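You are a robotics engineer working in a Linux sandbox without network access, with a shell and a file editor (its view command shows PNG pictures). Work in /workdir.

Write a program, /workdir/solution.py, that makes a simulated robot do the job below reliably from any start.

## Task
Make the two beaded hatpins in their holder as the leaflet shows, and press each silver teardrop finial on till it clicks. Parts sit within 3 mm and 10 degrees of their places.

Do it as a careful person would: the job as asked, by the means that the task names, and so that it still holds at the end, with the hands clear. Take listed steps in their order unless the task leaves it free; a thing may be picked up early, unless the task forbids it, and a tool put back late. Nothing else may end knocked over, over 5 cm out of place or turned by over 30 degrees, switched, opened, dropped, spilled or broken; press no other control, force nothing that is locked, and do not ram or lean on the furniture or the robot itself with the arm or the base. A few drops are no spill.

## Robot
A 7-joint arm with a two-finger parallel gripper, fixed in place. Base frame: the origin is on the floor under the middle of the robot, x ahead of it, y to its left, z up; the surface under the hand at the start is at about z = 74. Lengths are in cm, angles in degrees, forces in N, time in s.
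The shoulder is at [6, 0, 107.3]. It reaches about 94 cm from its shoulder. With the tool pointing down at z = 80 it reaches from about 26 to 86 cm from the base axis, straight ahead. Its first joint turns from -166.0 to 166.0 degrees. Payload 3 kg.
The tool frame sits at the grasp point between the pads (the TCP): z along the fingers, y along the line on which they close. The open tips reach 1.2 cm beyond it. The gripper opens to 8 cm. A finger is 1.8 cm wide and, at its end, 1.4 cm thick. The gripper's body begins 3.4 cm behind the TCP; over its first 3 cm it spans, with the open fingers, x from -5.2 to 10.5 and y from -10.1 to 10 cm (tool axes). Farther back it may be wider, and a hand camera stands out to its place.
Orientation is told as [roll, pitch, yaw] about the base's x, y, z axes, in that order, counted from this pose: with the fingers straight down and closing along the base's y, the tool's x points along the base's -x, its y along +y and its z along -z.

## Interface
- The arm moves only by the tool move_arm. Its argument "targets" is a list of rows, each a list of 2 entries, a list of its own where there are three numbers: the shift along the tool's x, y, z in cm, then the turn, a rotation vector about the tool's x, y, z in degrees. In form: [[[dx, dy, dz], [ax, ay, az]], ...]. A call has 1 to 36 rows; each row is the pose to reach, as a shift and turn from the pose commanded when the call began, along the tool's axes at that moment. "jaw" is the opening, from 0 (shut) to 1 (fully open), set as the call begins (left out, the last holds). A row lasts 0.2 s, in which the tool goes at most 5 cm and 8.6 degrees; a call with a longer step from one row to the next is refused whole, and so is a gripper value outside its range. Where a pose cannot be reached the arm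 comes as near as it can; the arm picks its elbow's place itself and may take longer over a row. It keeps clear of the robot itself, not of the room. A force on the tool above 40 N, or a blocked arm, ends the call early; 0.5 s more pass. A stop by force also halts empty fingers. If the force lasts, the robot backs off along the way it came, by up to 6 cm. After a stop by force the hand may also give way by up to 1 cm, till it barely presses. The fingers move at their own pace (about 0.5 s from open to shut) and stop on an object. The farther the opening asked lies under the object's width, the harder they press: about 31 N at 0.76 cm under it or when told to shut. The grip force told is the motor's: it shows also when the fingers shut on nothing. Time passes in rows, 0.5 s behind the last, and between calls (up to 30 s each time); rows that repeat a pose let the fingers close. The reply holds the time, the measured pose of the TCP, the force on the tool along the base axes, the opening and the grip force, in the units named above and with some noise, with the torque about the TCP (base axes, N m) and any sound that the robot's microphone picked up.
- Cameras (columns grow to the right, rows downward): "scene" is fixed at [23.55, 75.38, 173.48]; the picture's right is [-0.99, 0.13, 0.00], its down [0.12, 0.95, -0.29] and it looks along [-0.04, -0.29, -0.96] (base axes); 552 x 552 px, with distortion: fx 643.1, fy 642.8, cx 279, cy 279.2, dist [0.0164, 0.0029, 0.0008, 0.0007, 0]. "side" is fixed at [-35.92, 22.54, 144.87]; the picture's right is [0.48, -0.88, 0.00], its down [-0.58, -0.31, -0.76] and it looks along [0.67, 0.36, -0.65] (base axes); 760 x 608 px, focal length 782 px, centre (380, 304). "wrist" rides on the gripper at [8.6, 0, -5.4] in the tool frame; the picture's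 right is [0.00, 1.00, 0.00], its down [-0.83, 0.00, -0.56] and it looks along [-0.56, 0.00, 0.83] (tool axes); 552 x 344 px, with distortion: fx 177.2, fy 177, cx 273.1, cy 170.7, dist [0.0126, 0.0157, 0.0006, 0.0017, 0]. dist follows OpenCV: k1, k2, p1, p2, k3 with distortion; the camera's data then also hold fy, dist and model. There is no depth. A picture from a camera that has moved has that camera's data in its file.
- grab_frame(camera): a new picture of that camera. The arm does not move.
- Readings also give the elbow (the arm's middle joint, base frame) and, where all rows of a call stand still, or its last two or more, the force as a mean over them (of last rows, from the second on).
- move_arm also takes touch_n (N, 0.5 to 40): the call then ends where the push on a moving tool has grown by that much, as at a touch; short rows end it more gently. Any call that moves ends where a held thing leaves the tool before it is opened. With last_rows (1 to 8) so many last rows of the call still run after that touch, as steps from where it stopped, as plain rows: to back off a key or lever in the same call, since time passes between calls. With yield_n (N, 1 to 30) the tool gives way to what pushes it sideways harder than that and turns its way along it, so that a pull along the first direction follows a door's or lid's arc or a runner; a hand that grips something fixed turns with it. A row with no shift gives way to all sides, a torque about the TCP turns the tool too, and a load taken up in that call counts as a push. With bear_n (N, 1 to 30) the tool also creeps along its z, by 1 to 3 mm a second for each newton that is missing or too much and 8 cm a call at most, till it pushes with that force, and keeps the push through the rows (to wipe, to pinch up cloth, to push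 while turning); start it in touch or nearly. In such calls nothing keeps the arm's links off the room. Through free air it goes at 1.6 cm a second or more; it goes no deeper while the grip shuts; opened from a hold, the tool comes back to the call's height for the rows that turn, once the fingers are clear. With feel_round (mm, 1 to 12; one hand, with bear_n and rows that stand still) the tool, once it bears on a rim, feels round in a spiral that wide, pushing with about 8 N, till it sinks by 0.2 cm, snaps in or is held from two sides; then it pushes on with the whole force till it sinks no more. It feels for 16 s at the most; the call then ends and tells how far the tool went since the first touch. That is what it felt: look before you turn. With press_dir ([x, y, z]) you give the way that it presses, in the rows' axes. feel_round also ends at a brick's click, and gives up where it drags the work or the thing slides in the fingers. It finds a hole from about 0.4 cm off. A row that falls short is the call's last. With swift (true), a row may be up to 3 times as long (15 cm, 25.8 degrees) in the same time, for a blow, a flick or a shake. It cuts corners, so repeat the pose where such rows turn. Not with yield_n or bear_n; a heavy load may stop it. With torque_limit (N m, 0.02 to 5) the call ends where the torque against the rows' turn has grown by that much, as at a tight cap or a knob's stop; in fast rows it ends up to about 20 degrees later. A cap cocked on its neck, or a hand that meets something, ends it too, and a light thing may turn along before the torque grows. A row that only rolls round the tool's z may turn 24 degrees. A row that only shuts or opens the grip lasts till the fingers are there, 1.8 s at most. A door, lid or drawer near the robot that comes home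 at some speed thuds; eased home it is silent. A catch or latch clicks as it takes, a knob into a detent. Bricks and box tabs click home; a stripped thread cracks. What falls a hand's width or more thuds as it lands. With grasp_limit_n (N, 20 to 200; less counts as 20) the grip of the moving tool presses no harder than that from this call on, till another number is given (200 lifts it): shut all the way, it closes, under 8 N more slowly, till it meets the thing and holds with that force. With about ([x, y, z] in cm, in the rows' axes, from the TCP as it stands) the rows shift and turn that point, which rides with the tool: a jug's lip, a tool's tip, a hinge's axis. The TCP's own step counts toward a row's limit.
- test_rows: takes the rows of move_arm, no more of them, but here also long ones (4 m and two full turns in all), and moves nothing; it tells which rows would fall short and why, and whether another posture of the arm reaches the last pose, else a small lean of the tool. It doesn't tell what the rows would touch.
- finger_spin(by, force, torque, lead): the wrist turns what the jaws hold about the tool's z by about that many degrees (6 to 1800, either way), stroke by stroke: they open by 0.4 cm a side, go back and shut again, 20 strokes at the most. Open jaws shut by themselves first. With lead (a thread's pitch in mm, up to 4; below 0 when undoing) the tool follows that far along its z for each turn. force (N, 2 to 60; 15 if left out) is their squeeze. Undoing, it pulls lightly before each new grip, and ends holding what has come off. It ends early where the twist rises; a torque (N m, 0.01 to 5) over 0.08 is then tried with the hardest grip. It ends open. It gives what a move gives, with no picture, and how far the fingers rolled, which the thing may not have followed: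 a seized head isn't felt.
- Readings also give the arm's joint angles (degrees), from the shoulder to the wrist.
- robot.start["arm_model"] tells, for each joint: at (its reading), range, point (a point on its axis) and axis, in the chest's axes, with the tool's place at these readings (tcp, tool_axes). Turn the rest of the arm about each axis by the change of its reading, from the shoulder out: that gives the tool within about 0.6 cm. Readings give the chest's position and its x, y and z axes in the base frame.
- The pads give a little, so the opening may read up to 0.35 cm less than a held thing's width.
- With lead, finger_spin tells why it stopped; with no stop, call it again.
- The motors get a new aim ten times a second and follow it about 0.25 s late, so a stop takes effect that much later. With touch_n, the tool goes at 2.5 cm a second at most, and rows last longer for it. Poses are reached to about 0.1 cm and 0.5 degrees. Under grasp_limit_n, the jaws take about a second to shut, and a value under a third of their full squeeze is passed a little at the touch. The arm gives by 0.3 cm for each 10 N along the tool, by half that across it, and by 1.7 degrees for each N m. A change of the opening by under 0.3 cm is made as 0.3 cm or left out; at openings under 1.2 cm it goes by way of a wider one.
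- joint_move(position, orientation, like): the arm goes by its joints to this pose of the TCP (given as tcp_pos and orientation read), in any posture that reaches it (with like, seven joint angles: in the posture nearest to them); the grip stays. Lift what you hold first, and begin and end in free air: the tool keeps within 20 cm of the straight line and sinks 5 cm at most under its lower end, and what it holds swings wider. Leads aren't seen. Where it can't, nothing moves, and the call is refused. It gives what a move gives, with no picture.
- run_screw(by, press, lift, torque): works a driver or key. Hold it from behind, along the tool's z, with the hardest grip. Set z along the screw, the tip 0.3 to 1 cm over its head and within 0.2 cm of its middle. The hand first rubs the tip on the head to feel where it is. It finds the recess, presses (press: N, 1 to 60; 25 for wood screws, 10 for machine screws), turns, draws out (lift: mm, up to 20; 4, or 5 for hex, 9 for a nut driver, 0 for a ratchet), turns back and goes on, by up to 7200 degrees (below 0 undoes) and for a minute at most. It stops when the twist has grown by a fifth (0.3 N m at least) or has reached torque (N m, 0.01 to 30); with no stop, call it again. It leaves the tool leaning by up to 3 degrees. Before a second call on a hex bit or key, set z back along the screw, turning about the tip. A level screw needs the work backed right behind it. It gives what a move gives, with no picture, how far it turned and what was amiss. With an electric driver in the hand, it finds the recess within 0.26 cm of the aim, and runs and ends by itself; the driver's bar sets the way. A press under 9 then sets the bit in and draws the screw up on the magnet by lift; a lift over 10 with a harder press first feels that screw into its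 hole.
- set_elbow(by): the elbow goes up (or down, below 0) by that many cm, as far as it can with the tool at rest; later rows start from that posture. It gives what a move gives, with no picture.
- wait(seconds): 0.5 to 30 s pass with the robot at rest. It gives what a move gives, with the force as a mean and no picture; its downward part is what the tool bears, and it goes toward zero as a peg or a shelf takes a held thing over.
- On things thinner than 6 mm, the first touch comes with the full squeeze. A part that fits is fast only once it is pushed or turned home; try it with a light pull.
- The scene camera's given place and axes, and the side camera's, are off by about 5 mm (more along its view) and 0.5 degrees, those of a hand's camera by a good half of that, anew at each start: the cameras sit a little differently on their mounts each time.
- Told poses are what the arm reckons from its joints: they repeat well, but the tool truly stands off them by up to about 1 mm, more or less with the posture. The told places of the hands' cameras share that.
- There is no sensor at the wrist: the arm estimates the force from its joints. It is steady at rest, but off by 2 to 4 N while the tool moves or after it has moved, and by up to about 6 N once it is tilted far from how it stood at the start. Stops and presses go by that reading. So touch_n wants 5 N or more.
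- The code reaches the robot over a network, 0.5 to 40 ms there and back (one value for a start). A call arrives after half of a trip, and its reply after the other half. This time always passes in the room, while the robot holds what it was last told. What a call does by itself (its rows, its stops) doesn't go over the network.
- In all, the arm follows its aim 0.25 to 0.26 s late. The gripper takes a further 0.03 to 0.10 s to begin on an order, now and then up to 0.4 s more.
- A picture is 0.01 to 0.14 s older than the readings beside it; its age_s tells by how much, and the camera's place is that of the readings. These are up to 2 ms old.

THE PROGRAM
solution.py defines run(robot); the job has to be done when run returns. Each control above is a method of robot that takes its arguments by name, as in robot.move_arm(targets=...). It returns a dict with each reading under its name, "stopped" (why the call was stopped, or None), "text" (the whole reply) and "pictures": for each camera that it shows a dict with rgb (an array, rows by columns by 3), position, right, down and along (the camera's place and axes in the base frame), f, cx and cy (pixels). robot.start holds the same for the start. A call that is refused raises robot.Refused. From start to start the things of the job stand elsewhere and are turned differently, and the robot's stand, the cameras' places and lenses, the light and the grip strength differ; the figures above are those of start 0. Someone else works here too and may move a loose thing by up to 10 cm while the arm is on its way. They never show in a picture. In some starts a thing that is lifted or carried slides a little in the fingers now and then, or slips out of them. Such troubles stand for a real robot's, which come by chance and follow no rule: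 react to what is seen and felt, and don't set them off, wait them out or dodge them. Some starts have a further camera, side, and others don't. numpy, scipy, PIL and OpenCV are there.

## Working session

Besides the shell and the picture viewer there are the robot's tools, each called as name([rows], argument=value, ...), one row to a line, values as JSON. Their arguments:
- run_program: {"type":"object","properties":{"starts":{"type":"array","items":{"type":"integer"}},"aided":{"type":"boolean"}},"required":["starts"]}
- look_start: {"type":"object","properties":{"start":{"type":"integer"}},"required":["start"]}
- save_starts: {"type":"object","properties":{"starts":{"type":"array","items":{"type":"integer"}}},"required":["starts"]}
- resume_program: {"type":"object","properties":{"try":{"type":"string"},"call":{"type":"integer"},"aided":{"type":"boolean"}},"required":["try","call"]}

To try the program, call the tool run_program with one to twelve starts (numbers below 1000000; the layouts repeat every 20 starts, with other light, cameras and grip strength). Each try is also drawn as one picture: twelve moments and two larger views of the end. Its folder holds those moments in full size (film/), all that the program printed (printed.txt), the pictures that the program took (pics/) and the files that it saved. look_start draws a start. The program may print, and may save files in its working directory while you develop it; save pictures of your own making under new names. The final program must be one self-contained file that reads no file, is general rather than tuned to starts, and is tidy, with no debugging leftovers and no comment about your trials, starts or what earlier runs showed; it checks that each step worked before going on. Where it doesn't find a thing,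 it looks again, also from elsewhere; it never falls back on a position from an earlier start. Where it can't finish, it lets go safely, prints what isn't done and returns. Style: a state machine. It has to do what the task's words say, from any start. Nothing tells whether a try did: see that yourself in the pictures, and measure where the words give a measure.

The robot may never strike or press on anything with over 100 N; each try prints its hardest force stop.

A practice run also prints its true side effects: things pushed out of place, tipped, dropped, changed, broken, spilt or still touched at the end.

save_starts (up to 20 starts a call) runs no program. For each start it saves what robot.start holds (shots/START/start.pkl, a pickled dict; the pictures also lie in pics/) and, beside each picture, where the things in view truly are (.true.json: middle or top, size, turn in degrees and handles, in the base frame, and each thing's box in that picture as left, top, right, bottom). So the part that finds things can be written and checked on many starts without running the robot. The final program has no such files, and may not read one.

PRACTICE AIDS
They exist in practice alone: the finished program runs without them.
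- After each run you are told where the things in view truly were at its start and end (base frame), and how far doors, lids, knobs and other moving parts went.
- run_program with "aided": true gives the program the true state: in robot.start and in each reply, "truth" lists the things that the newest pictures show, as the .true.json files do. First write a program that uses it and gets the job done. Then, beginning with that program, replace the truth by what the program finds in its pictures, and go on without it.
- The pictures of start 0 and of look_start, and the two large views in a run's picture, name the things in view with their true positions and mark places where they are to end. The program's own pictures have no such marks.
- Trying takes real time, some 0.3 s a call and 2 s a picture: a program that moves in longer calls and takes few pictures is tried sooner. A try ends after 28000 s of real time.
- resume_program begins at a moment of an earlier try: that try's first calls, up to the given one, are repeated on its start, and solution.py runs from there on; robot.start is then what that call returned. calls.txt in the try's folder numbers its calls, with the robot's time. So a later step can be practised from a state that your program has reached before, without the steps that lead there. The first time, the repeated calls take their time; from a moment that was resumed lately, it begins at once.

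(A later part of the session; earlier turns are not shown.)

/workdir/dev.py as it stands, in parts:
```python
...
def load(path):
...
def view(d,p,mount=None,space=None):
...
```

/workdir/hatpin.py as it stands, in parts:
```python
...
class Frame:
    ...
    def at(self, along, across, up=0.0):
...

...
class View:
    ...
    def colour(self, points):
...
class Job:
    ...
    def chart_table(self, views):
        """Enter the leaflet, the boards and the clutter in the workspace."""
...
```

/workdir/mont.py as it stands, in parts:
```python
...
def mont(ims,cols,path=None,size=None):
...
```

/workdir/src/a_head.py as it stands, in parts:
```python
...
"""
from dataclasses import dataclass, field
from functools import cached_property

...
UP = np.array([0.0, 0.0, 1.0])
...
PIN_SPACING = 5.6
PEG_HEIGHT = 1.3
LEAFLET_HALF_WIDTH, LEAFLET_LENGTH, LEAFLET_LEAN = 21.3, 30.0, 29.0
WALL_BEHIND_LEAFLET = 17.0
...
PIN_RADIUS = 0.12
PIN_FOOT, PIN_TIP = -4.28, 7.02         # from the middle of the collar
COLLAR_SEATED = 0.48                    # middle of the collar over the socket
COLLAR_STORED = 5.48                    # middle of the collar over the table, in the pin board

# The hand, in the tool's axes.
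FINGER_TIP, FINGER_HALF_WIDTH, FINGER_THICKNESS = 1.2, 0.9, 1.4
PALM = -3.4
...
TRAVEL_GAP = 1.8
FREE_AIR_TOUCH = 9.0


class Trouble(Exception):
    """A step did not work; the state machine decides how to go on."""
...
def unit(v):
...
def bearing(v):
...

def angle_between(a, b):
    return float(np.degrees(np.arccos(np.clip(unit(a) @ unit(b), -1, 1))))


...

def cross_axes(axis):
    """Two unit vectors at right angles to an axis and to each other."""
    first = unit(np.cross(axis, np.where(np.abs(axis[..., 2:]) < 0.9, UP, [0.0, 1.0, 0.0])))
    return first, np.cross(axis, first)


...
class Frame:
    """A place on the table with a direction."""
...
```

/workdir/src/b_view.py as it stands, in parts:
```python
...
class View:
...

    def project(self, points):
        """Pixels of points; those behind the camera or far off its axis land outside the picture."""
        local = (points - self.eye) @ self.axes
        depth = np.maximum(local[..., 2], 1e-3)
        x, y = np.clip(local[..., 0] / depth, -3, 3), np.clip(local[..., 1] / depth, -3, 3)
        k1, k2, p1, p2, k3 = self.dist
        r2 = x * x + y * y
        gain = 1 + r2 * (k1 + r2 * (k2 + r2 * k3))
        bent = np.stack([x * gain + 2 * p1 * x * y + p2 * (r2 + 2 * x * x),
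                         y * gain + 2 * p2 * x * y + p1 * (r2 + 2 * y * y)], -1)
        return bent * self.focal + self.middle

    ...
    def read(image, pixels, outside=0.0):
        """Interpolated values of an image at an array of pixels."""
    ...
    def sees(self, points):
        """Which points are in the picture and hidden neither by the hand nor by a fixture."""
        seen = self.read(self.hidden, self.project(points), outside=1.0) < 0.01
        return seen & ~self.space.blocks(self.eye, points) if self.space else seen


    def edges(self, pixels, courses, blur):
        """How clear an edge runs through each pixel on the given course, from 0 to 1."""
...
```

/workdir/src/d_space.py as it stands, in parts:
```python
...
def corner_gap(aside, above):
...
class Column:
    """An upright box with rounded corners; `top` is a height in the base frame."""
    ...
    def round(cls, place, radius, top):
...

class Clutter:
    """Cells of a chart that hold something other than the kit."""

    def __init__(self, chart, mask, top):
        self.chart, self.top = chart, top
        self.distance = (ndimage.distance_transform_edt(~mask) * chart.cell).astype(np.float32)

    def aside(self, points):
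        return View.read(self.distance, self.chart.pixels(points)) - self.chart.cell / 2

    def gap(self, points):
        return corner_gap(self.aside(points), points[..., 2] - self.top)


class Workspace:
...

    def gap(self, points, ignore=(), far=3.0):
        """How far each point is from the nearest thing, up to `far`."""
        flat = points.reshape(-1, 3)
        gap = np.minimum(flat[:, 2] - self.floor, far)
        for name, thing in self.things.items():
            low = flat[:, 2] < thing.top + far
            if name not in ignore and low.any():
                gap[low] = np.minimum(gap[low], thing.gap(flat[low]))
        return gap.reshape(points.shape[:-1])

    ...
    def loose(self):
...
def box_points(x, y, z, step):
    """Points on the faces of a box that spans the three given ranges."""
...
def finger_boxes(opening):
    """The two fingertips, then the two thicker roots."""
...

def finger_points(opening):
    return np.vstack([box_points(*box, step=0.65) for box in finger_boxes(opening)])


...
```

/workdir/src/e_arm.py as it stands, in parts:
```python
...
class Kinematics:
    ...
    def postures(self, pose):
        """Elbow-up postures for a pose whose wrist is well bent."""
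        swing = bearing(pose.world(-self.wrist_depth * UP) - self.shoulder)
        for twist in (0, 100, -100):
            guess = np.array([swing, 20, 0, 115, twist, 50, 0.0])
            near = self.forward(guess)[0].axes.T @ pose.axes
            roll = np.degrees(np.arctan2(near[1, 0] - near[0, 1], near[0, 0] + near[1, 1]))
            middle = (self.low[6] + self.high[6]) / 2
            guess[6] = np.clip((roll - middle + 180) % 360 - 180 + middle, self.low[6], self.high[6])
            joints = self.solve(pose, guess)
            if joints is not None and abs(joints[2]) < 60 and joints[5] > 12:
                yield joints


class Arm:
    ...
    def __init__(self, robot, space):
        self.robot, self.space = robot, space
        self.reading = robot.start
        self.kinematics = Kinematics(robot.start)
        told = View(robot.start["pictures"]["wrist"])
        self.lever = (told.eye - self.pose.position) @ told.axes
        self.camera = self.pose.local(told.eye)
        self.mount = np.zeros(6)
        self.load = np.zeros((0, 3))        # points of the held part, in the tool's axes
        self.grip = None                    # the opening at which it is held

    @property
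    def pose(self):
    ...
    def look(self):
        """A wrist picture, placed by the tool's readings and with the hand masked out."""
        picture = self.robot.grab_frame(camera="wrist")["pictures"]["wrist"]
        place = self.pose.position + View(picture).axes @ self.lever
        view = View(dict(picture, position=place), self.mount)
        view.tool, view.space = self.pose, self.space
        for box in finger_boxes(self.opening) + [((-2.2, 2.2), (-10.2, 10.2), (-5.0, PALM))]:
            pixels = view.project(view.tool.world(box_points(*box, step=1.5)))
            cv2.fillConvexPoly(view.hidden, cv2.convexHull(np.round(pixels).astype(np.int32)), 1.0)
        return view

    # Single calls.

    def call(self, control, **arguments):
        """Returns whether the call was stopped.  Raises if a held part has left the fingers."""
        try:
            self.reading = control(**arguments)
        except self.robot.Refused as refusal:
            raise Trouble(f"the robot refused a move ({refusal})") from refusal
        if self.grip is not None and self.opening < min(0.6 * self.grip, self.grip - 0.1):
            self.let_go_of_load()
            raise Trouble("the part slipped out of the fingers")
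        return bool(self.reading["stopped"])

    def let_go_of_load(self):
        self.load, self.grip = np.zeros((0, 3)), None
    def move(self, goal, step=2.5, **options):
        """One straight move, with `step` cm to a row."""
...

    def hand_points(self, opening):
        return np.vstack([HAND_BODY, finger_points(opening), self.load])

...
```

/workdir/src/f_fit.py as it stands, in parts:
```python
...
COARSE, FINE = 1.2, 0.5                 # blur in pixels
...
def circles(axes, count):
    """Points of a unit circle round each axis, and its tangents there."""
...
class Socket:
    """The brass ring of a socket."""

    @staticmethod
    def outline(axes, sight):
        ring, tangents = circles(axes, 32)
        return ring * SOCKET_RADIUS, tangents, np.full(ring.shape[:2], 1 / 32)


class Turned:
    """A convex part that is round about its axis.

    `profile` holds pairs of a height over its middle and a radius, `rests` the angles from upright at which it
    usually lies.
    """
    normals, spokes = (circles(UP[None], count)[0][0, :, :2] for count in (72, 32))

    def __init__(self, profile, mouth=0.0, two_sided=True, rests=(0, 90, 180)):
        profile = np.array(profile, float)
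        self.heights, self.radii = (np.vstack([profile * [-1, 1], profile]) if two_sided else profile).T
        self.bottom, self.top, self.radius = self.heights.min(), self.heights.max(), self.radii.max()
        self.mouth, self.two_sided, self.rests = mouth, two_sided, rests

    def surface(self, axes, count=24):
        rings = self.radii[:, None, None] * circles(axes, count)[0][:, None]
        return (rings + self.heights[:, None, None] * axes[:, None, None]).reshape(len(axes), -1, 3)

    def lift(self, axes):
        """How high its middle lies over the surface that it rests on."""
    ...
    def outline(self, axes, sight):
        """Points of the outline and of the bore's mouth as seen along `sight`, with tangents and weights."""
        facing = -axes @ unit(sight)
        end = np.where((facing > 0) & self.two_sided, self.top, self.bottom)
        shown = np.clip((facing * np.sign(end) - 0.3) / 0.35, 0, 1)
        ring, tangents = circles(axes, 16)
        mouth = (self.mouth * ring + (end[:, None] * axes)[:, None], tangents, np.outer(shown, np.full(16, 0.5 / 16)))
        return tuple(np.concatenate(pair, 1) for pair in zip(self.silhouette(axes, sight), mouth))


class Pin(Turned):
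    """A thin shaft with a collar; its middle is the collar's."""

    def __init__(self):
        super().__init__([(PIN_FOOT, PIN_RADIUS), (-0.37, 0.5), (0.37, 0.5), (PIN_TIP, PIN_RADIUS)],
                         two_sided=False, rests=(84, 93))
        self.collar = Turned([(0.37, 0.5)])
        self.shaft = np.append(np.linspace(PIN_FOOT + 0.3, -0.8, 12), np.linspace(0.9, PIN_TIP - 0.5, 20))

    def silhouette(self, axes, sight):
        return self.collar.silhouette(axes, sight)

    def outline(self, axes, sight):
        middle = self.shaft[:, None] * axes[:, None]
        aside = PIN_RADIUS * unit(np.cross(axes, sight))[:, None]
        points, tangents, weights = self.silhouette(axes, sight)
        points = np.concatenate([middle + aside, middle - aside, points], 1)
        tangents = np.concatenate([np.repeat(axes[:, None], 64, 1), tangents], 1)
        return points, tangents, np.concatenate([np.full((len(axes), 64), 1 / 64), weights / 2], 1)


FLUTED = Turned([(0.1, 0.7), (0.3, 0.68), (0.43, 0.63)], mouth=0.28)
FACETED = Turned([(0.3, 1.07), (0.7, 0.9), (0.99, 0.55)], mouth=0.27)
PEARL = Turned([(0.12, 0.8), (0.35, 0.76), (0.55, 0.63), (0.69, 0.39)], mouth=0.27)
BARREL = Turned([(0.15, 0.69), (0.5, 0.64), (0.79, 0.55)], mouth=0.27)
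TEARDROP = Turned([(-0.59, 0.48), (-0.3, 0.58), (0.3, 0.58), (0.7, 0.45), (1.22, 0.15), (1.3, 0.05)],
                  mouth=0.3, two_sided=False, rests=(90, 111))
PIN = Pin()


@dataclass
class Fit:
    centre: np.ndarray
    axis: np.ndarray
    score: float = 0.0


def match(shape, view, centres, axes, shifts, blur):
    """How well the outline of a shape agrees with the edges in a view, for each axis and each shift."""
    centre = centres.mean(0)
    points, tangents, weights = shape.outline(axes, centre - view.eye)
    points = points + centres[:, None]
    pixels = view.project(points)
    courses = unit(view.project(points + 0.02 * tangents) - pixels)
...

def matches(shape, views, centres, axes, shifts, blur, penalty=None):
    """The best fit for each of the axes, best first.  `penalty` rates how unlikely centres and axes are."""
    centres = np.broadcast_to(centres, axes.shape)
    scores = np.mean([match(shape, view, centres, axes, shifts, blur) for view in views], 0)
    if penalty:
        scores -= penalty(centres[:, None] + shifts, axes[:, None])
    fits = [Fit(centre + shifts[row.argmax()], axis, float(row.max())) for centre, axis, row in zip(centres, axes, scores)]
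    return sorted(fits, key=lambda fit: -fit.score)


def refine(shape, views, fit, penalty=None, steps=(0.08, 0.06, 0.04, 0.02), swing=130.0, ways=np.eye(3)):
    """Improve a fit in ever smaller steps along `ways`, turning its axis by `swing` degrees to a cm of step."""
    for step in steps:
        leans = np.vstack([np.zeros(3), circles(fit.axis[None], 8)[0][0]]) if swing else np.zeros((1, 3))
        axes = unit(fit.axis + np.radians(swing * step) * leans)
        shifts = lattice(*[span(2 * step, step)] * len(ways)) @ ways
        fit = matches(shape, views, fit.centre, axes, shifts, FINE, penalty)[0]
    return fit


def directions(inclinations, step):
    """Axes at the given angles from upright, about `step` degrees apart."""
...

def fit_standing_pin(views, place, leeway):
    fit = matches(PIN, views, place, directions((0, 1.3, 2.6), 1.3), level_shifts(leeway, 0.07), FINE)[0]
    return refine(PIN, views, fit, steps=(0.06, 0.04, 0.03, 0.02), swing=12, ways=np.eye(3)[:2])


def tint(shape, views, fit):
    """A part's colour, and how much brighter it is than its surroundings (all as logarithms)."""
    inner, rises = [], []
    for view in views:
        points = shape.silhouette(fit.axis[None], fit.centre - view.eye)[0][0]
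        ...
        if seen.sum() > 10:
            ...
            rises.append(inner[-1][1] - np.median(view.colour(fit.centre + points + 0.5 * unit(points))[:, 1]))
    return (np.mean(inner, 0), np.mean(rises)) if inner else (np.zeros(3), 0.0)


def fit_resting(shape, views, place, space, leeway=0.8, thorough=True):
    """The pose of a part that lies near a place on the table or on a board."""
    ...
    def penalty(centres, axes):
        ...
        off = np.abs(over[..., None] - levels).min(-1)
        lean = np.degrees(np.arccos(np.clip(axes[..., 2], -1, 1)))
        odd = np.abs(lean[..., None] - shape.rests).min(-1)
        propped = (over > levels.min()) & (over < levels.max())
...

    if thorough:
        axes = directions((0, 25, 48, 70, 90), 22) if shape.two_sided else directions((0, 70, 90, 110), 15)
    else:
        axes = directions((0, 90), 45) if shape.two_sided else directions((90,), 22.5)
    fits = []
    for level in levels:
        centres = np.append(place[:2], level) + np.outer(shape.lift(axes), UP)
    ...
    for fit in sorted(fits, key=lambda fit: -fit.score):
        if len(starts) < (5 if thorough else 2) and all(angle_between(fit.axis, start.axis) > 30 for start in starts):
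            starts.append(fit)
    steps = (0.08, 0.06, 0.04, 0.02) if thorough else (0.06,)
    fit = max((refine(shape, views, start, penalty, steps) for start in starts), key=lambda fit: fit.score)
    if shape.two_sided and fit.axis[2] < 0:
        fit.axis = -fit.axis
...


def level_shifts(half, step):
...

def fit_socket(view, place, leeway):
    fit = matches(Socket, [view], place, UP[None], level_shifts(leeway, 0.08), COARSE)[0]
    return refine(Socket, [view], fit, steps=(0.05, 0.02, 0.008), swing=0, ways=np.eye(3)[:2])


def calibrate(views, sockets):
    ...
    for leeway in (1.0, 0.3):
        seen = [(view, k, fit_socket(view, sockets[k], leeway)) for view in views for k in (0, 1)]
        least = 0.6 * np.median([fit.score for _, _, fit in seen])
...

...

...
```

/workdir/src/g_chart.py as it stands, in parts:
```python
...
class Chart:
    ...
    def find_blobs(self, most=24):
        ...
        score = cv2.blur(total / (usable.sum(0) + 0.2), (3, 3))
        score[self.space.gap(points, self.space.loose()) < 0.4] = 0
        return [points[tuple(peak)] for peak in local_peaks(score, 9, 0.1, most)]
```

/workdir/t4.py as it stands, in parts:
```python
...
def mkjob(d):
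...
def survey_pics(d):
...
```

View /workdir/v/b.png

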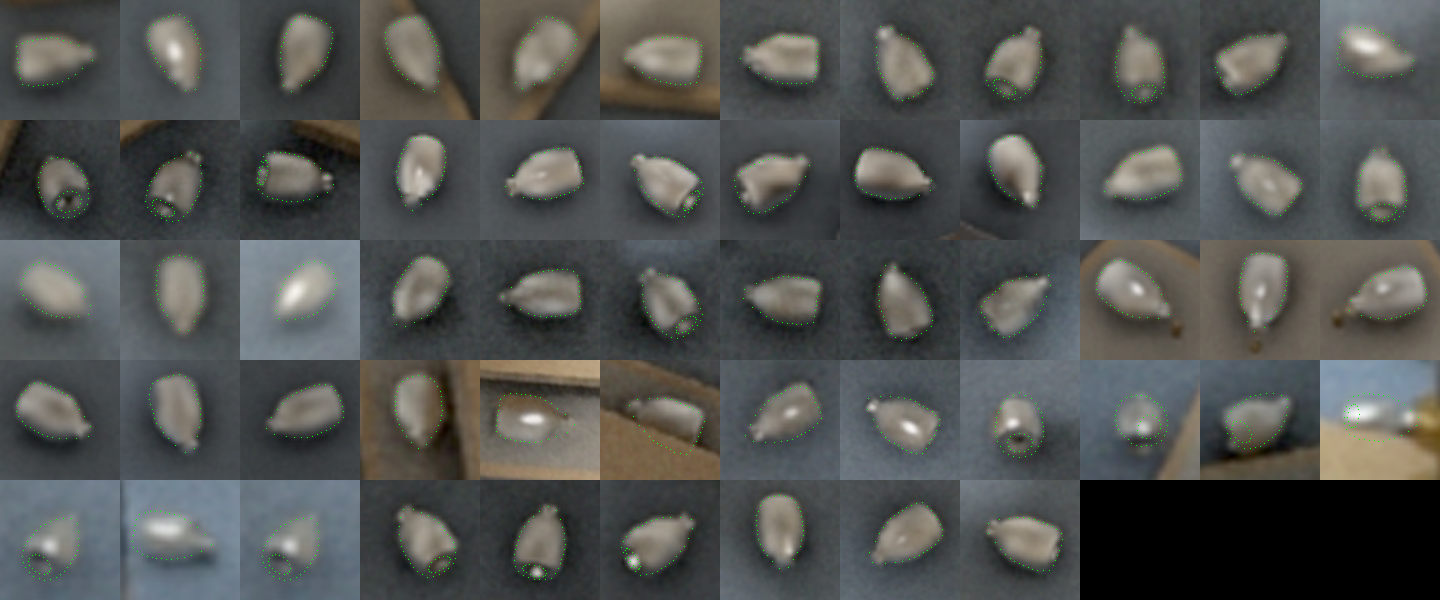

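```bash
cd /workdir; cat > t10.py <<'E'
from t6 import *
acc={}
for path in sorted(glob.glob('runs/010_*')):
    d=dev.load(path); j=mkjob(d); V=[dev.view(d,p,space=j.space) for p in survey_pics(d)]; ch=j.chart_table(V)
    for n in ('bead board','pin board'):
        X,Y=np.meshgrid(np.arange(-10,10,.04),np.arange(10,-10,-.04)); P=j.space.things[n].frame.at(X,Y,1.1)
        v=min(V,key=lambda v:np.linalg.norm((v.eye-P[250,250])[:2])); c=v.colour(P); acc.setdefault(n,[]).append(c-np.median(c[150:350,150:350],(0,1)))
mont([np.clip(150*np.exp(np.median(a,0))[...,::-1]**1.5,0,255).astype(np.uint8) for a in acc.values()],2,'v/b.png')
E
python3 t10.py
```

```text
(no output)
```

View /workdir/v/b.png

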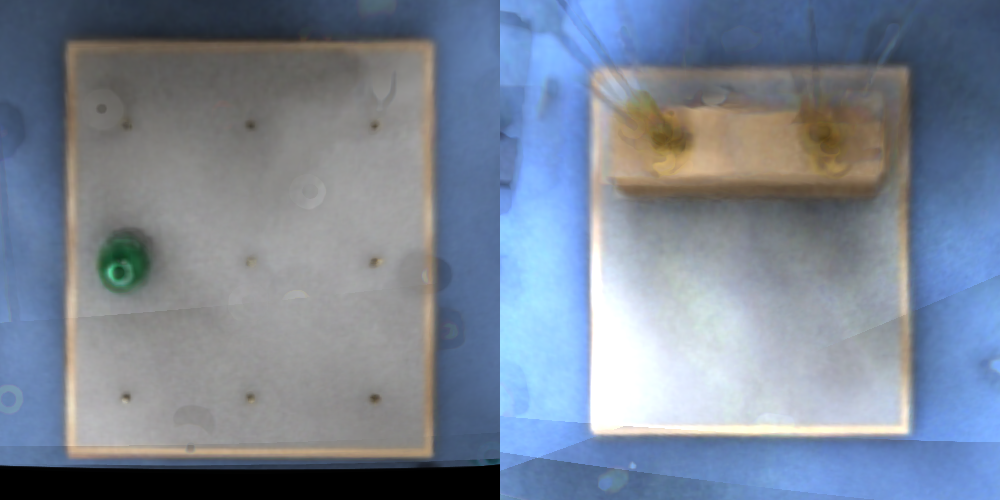

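```bash
cd /workdir; python3 - <<'E'
import re
def sub(path,old,new,count=1):
    s=open(path).read(); assert old in s,(path,old); open(path,'w').write(s.replace(old,new,count))
sub('src/a_head.py','from dataclasses import dataclass, field\n','import copy\nfrom dataclasses import dataclass\n')
sub('src/a_head.py','PEG_HEIGHT = 1.3\n','PEG_HEIGHT, PEG_RADIUS = 1.3, 0.2\nPEG_ROWS = (-5.0, 0.0, 5.0), (-6.0, -0.5, 5.0)\n')
sub('src/a_head.py','PIN_FOOT, PIN_TIP = -4.28, 7.02         # from the middle of the collar\n','PIN_FOOT, PIN_TIP = -4.28, 7.02         # from the middle of the collar\nCOLLAR_TOP = 0.37\n')
sub('src/a_head.py','\n# The hand, in','FINIAL_LOOSE = 0.55                     # how far a finial goes onto the tip before it is pressed\n\n# The hand, in')
sub('src/a_head.py','FREE_AIR_TOUCH = 9.0\n','FREE_AIR_TOUCH = 9.0\nLIGHT_TOUCH = 6.0\nHARDEST_PRESS = 33.0\n')
sub('src/a_head.py','def angle_between(a, b):\n    return float(np.degrees(np.arccos(np.clip(unit(a) @ unit(b), -1, 1))))','def wrapped(angle, period=360):\n    return (angle + period / 2) % period - period / 2\n\n\ndef angle_between(a, b):\n    return np.degrees(np.arccos(np.clip(unit(a) @ unit(b), -1, 1)))')
sub('src/a_head.py','def cross_axes','def tilt_of(up):\n    """The tilt at which a direction in the tool\'s axes points upward."""\n    return np.degrees(np.arctan2(up[..., 0], -up[..., 2]))\n\n\ndef cross_axes')
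sub('src/a_head.py',', -1)\n\n\n\n@dataclass',', -1)\n\n\n@dataclass')
sub('src/b_view.py','    def project(self','''    def from_tool(self):
        """The same picture, placed in the tool's axes."""
        view = copy.copy(self)
        view.eye, view.axes, view.space = self.tool.local(self.eye), self.tool.axes.T @ self.axes, None
        return view

    def project(self''')
sub('src/b_view.py','else seen\n\n\n','else seen\n\n')
sub('src/d_space.py','class Clutter:','''@dataclass
class Pegs:
    """The pegs of the bead board."""
    frame: Frame
    top: float

    def gap(self, points):
        local = self.frame.local(points)
        aside = np.hypot(*(np.abs(local[..., k:k + 1] - row).min(-1) for k, row in enumerate(PEG_ROWS)))
        return corner_gap(aside - PEG_RADIUS, points[..., 2] - self.top)


class Clutter:''')
sub('src/d_space.py','''    def gap(self, points, ignore=(), far=3.0):
        """How far each point is from the nearest thing, up to `far`."""
        flat = points.reshape(-1, 3)
        gap = np.minimum(flat[:, 2] - self.floor, far)
''','''    def gap(self, points, ignore=(), far=3.0):
        """How far each point is from the nearest thing, up to `far`."""
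        flat = points.reshape(-1, 3)
        gap = np.full(len(flat), float(far)) if "floor" in ignore else np.minimum(flat[:, 2] - self.floor, far)
''')
sub('src/d_space.py','def finger_points(opening):\n    return np.vstack([box_points(*box, step=0.65) for box in finger_boxes(opening)])','def finger_points(opening):\n    return np.vstack([box_points(*box, step=0.5 if box[2][1] > 0 else 0.9) for box in finger_boxes(opening)])')
# arm
sub('src/e_arm.py','''        self.grip = None                    # the opening at which it is held
''','''        self.grip = None                    # the opening at which it is held
        self.clicks = 0
''')
sub('src/e_arm.py','''        picture = self.robot.grab_frame(camera="wrist")["pictures"]["wrist"]
''','''        picture = self.listen(self.robot.grab_frame(camera="wrist"))["pictures"]["wrist"]
''')
sub('src/e_arm.py','''    # Single calls.

''','''    # Single calls.

    def listen(self, reply):
        self.clicks += any(sound in str(reply.get("heard")) for sound in ("snap", "click"))
        return reply

''')
sub('src/e_arm.py','self.reading = control(**arguments)','self.reading = self.listen(control(**arguments))')
sub('src/e_arm.py','''    def hand_points(self''','''    def feel(self, goal, slack, step=0.12):
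        """Go down slowly until a touch; returns whether the tool came within `slack` of the goal's height."""
        for _ in range(2):
            self.move(goal, step=step, touch_n=LIGHT_TOUCH)
            if self.pose.position[2] < goal.position[2] + slack:
                return True
        return False

    def hand_points(self''')
sub('src/e_arm.py','np.clip((roll - middle + 180) % 360 - 180 + middle, self.low[6], self.high[6])','np.clip(middle + wrapped(roll - middle), self.low[6], self.high[6])')
# fits
sub('src/f_fit.py','''    """The brass ring of a socket."""
''','''    """The brass ring of a socket."""
    swing = 0.0
''')
sub('src/f_fit.py','''    usually lies.
    """
''','''    usually lies.
    """
    swing = 130.0                       # degrees of turn that move its outline about as much as a cm of shift
    handles = (0.0,)                    # heights at which it may be gripped
''')
sub('src/f_fit.py','''    def surface(self''','''    def trial_axes(self, thorough):
        """The axes with which a search for a resting part begins."""
        if self.two_sided:
            return directions((0, 25, 48, 70, 90), 22) if thorough else directions((0, 90), 45)
        return directions((0, 70, 90, 110), 15) if thorough else directions((90,), 22.5)

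    def surface(self''')
sub('src/f_fit.py','''        mouth = (self.mouth * ring + (end[:, None] * axes)[:, None], tangents, np.outer(shown, np.full(16, 0.5 / 16)))
''','''        weights = np.outer(shown, np.full(16, (0.5 if self.two_sided else 0.15) / 16))
        mouth = (self.mouth * ring + (end[:, None] * axes)[:, None], tangents, weights)
''')
s=open('src/f_fit.py').read()
a=s.index('class Pin(Turned)'); b=s.index('@dataclass\nclass Fit')
s=s[:a]+'''class Pin(Turned):
    """A thin shaft with a collar at its middle.

    Its outline is that of the shaft from `bare` upward and of one `rider` at a `height`: the collar or a part.
    """
    swing = 12.0
    handles = (4.5, 3.0)

    def __init__(self, rider, height=0.0, bare=PIN_FOOT):
        shaft = np.arange(PIN_FOOT, PIN_TIP + 0.01, (PIN_TIP - PIN_FOOT) / 12)
        super().__init__([(-COLLAR_TOP, 0.5), (COLLAR_TOP, 0.5)] + [(along, PIN_RADIUS) for along in shaft],
                         two_sided=False, rests=(84, 93))
        self.rider, self.height = rider, height
        shaft = np.arange(bare + 0.3, PIN_TIP - 0.3, 0.2)
        self.shaft = shaft[(shaft < height + rider.bottom - 0.4) | (shaft > height + rider.top + 0.4)]

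    def trial_axes(self, thorough):
        return directions((78, 84, 89, 93, 99) if thorough else self.rests, 3)

    def silhouette(self, axes, sight):
        points, tangents, weights = self.rider.silhouette(axes, sight + self.height * axes.mean(0))
        return points + self.height * axes[:, None], tangents, weights

    def outline(self, axes, sight):
        middle = self.shaft[:, None] * axes[:, None]
        aside = PIN_RADIUS * unit(np.cross(axes, sight))[:, None]
        count = 2 * len(self.shaft)
        points, tangents, weights = self.silhouette(axes, sight)
        return (np.concatenate([middle + aside, middle - aside, points], 1),
                np.concatenate([np.repeat(axes[:, None], count, 1), tangents], 1),
                np.concatenate([np.full((len(axes), count), 1 / 64), weights / 2], 1))


COLLAR = Turned([(COLLAR_TOP, 0.5)])
FLUTED = Turned([(0.1, 0.7), (0.3, 0.68), (0.45, 0.62)], mouth=0.28)
FACETED = Turned([(0.3, 1.07), (0.7, 0.9), (1.0, 0.54)], mouth=0.27)
PEARL = Turned([(0.12, 0.8), (0.35, 0.76), (0.55, 0.63), (0.7, 0.38)], mouth=0.27)
BARREL = Turned([(0.15, 0.69), (0.5, 0.64), (0.8, 0.54)], mouth=0.27)
TEARDROP = Turned([(-0.59, 0.48), (-0.3, 0.58), (0.3, 0.58), (0.7, 0.45), (1.22, 0.15), (1.3, 0.05)],
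                  mouth=0.3, two_sided=False, rests=(90, 111))
PIN = Pin(COLLAR)


'''+s[b:]
s=s.replace("    score: float = 0.0\n","    score: float = 0.0\n    lead: float = np.inf                # over the best fit with quite another axis\n")
s=s.replace('''def refine(shape, views, fit, penalty=None, steps=(0.08, 0.06, 0.04, 0.02), swing=130.0, ways=np.eye(3)):
    """Improve a fit in ever smaller steps along `ways`, turning its axis by `swing` degrees to a cm of step."""
    for step in steps:
        leans = np.vstack([np.zeros(3), circles(fit.axis[None], 8)[0][0]]) if swing else np.zeros((1, 3))
        axes = unit(fit.axis + np.radians(swing * step) * leans)
''','''def refine(shape, views, fit, penalty=None, steps=(0.08, 0.06, 0.04, 0.02), ways=np.eye(3)):
    """Improve a fit in ever smaller steps along `ways`, turning its axis as well."""
    for step in steps:
        leans = np.vstack([np.zeros(3), circles(fit.axis[None], 8)[0][0]])
        axes = unit(fit.axis + np.radians(shape.swing * step) * leans)
''')
s=s.replace('''def fit_standing_pin(views, place, leeway):
    fit = matches(PIN, views, place, directions((0, 1.3, 2.6), 1.3), level_shifts(leeway, 0.07), FINE)[0]
    return refine(PIN, views, fit, steps=(0.06, 0.04, 0.03, 0.02), swing=12, ways=np.eye(3)[:2])
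''','''def fit_standing_pin(shape, views, place, leeway):
    def penalty(centres, axes):
        return np.maximum(np.linalg.norm(centres - place, axis=-1) - leeway, 0) \\
            + 0.05 * np.maximum(angle_between(axes, UP) - 2.5, 0)

    fit = matches(shape, views, place, directions((0, 0.8, 1.6, 2.4), 0.8), level_shifts(leeway, 0.07), FINE)[0]
    return refine(shape, views, fit, penalty, (0.04, 0.03, 0.02), ways=np.eye(3)[:2])
''')
s=s.replace('''    if thorough:
        axes = directions((0, 25, 48, 70, 90), 22) if shape.two_sided else directions((0, 70, 90, 110), 15)
    else:
        axes = directions((0, 90), 45) if shape.two_sided else directions((90,), 22.5)
    fits = []
''','''    def apart(first, second):
        angle = angle_between(first.axis, second.axis)
        return min(angle, 180 - angle) if shape.two_sided else angle

    axes, fits = shape.trial_axes(thorough), []
''')
s=s.replace("all(angle_between(fit.axis, start.axis) > 30 for start in starts)","all(apart(fit, start) > 30 for start in starts)")
s=s.replace('''    fit = max((refine(shape, views, start, penalty, steps) for start in starts), key=lambda fit: fit.score)
''','''    fit, *rivals = sorted((refine(shape, views, start, penalty, steps) for start in starts), key=lambda fit: -fit.score)
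    fit.lead = min((fit.score - rival.score for rival in rivals if apart(fit, rival) > 35), default=np.inf)
''')
s=s.replace("        lean = np.degrees(np.arccos(np.clip(axes[..., 2], -1, 1)))\n","        lean = angle_between(axes, UP)\n")
s=s.replace('''def fit_socket(view, place, leeway):
    fit = matches(Socket, [view], place, UP[None], level_shifts(leeway, 0.08), COARSE)[0]
    return refine(Socket, [view], fit, steps=(0.05, 0.02, 0.008), swing=0, ways=np.eye(3)[:2])''','''def fit_socket(views, place, leeway):
    fit = matches(Socket, views, place, UP[None], level_shifts(leeway, 0.08), COARSE)[0]
    return refine(Socket, views, fit, steps=(0.05, 0.02, 0.008), ways=np.eye(3)[:2])''')
s=s.replace("fit_socket(view, sockets[k], leeway)","fit_socket([view], sockets[k], leeway)")
s=s.replace('''    penalty=None):''','''    penalty=None):''')
open('src/f_fit.py','w').write(s)
sub('src/g_chart.py','self.space.gap(points, self.space.loose()) < 0.4','self.space.gap(points, ["floor", "pegs"]) < 0.4')
E
cat > src/h_kit.py <<'E'


# ---------------------------------------------------------------------------------------------- the parts

@dataclass(frozen=True, eq=False)
class Kind:
    """A kind of part.

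    `hue` is its red and its blue over its green, as logarithms and counted from the table's colour; `shade` is the
    range of its brightness over its surroundings; `width` is the opening at which the fingers hold it.
    """
    name: str
    shape: Turned
    width: float
    hue: tuple
    shade: tuple = (-np.inf, np.inf)

    def hue_error(self, colour):
        return max(np.linalg.norm(colour[[0, 2]] - colour[1] - self.hue) - 0.15, 0.0)

    def rating(self, fit, colour, rise):
        return fit.score - 0.6 * self.hue_error(colour) - 0.4 * abs(np.clip(rise, *self.shade) - rise)


HATPIN = Kind("hatpin", PIN, 0.23, (0.28, -0.55))
GOLD = Kind("gold fluted bead", FLUTED, 1.36, (0.3, -0.66))
RED = Kind("red faceted bead", FACETED, 2.07, (0.9, 0.04))
PURPLE = Kind("purple faceted bead", FACETED, 2.07, (0.45, 0.58))
SPARE = Kind("spare green bead", FACETED, 2.07, (-0.38, -0.4))
WHITE = Kind("glass pearl", PEARL, 1.48, (0.13, -0.14), (0.0, np.inf))
TEAL = Kind("teal barrel bead", BARREL, 1.25, (-0.55, -0.06))
BLACK = Kind("black barrel bead", BARREL, 1.25, (0.03, -0.02), (-np.inf, -0.3))
FINIAL = Kind("silver finial", TEARDROP, 1.09, (0.09, -0.08), (-0.2, np.inf))
SMALL_KINDS = [GOLD, RED, PURPLE, SPARE, WHITE, TEAL, BLACK, FINIAL]

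# The leaflet's steps: the parts for the left and the right socket, as seen from the robot.
LEAFLET = [(HATPIN, HATPIN), (GOLD, TEAL), (RED, GOLD), (WHITE, PURPLE), (BLACK, WHITE), (FINIAL, FINIAL)]


@dataclass(eq=False)
class Part:
    """Something seen on the table: how well it agrees with each kind, and its pose as the likeliest one."""
    ratings: dict
    fit: Fit
    slot: int = None                    # of the pin board, for a pin that stands there

    @classmethod
    def identify(cls, views, place, kinds, space, cloth):
        fits = {shape: fit_resting(shape, views, place, space, 0.6, False) for shape in {kind.shape for kind in kinds}}
        tints = {shape: tint(shape, views, fit, cloth) for shape, fit in fits.items()}
        ratings = {kind: kind.rating(fits[kind.shape], *tints[kind.shape]) for kind in kinds}
        return cls(ratings, fits[max(ratings, key=ratings.get).shape])

    @property
    def kind(self):
        return max(self.ratings, key=self.ratings.get)

    @property
    def rating(self):
        return self.ratings[self.kind]

    def column(self):
        shape, centre, axis = self.kind.shape, self.fit.centre, self.fit.axis
        middle = Frame(centre + axis * (shape.top + shape.bottom) / 2, bearing(axis))
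        reach = np.hypot(*axis[:2]) * (shape.top - shape.bottom) / 2
        return Column(middle, (max(reach - shape.radius / 2, 0), 0), centre[2] + shape.lift(-axis), shape.radius)


class Stack:
    """A socket of the holder and what has been put there.  Heights are counted from the middle of the collar."""

    def __init__(self, side, socket):
        self.name, self.socket = f"{side} hatpin", socket
        self.kinds = []
        self.pin = Fit(socket + COLLAR_SEATED * UP, UP)
        self.clicked = False

    def filled(self, count=None):
        """The top of the first so many parts, the finial aside."""
        return COLLAR_TOP + sum(2 * kind.shape.top for kind in self.kinds[:count] if kind.shape.two_sided)

    def seat(self, kind, count=None):
        """Where the middle of a part belongs that follows the first so many."""
        if kind is HATPIN:
            return 0.0
        return (PIN_TIP - FINIAL_LOOSE if kind is FINIAL else self.filled(count)) - kind.shape.bottom

    def at(self, height):
        return self.pin.centre + height * self.pin.axis

    def measure(self, views):
        """Find how the pin leans, by its bare end and its uppermost part."""
        last = self.kinds[-1]
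        shape = Pin(COLLAR if last is HATPIN else last.shape, self.seat(last, -1), self.filled())
        self.pin = fit_standing_pin(shape, views, self.socket + COLLAR_SEATED * UP, 0.14)

    def column(self):
        top = self.seat(FINIAL) + TEARDROP.top + 0.2 if FINIAL in self.kinds else PIN_TIP
        return Column.round(self.socket, 1.2 if len(self.kinds) > 1 else 0.7, self.at(top)[2])
E
python3 - <<'E'
s=open('/workdir/src/f_fit.py').read()
s=s.replace('''def tint(shape, views, fit):
    """A part's colour, and how much brighter it is than its surroundings (all as logarithms)."""''','''def tint(shape, views, fit, cloth):
    """A part's colour counted from the cloth's, and how much brighter it is than its surroundings."""''')
s=s.replace("return (np.mean(inner, 0), np.mean(rises)) if inner","return (np.mean(inner, 0) - cloth, np.mean(rises)) if inner")
open('/workdir/src/f_fit.py','w').write(s)
E
```

```text
(no output)
```

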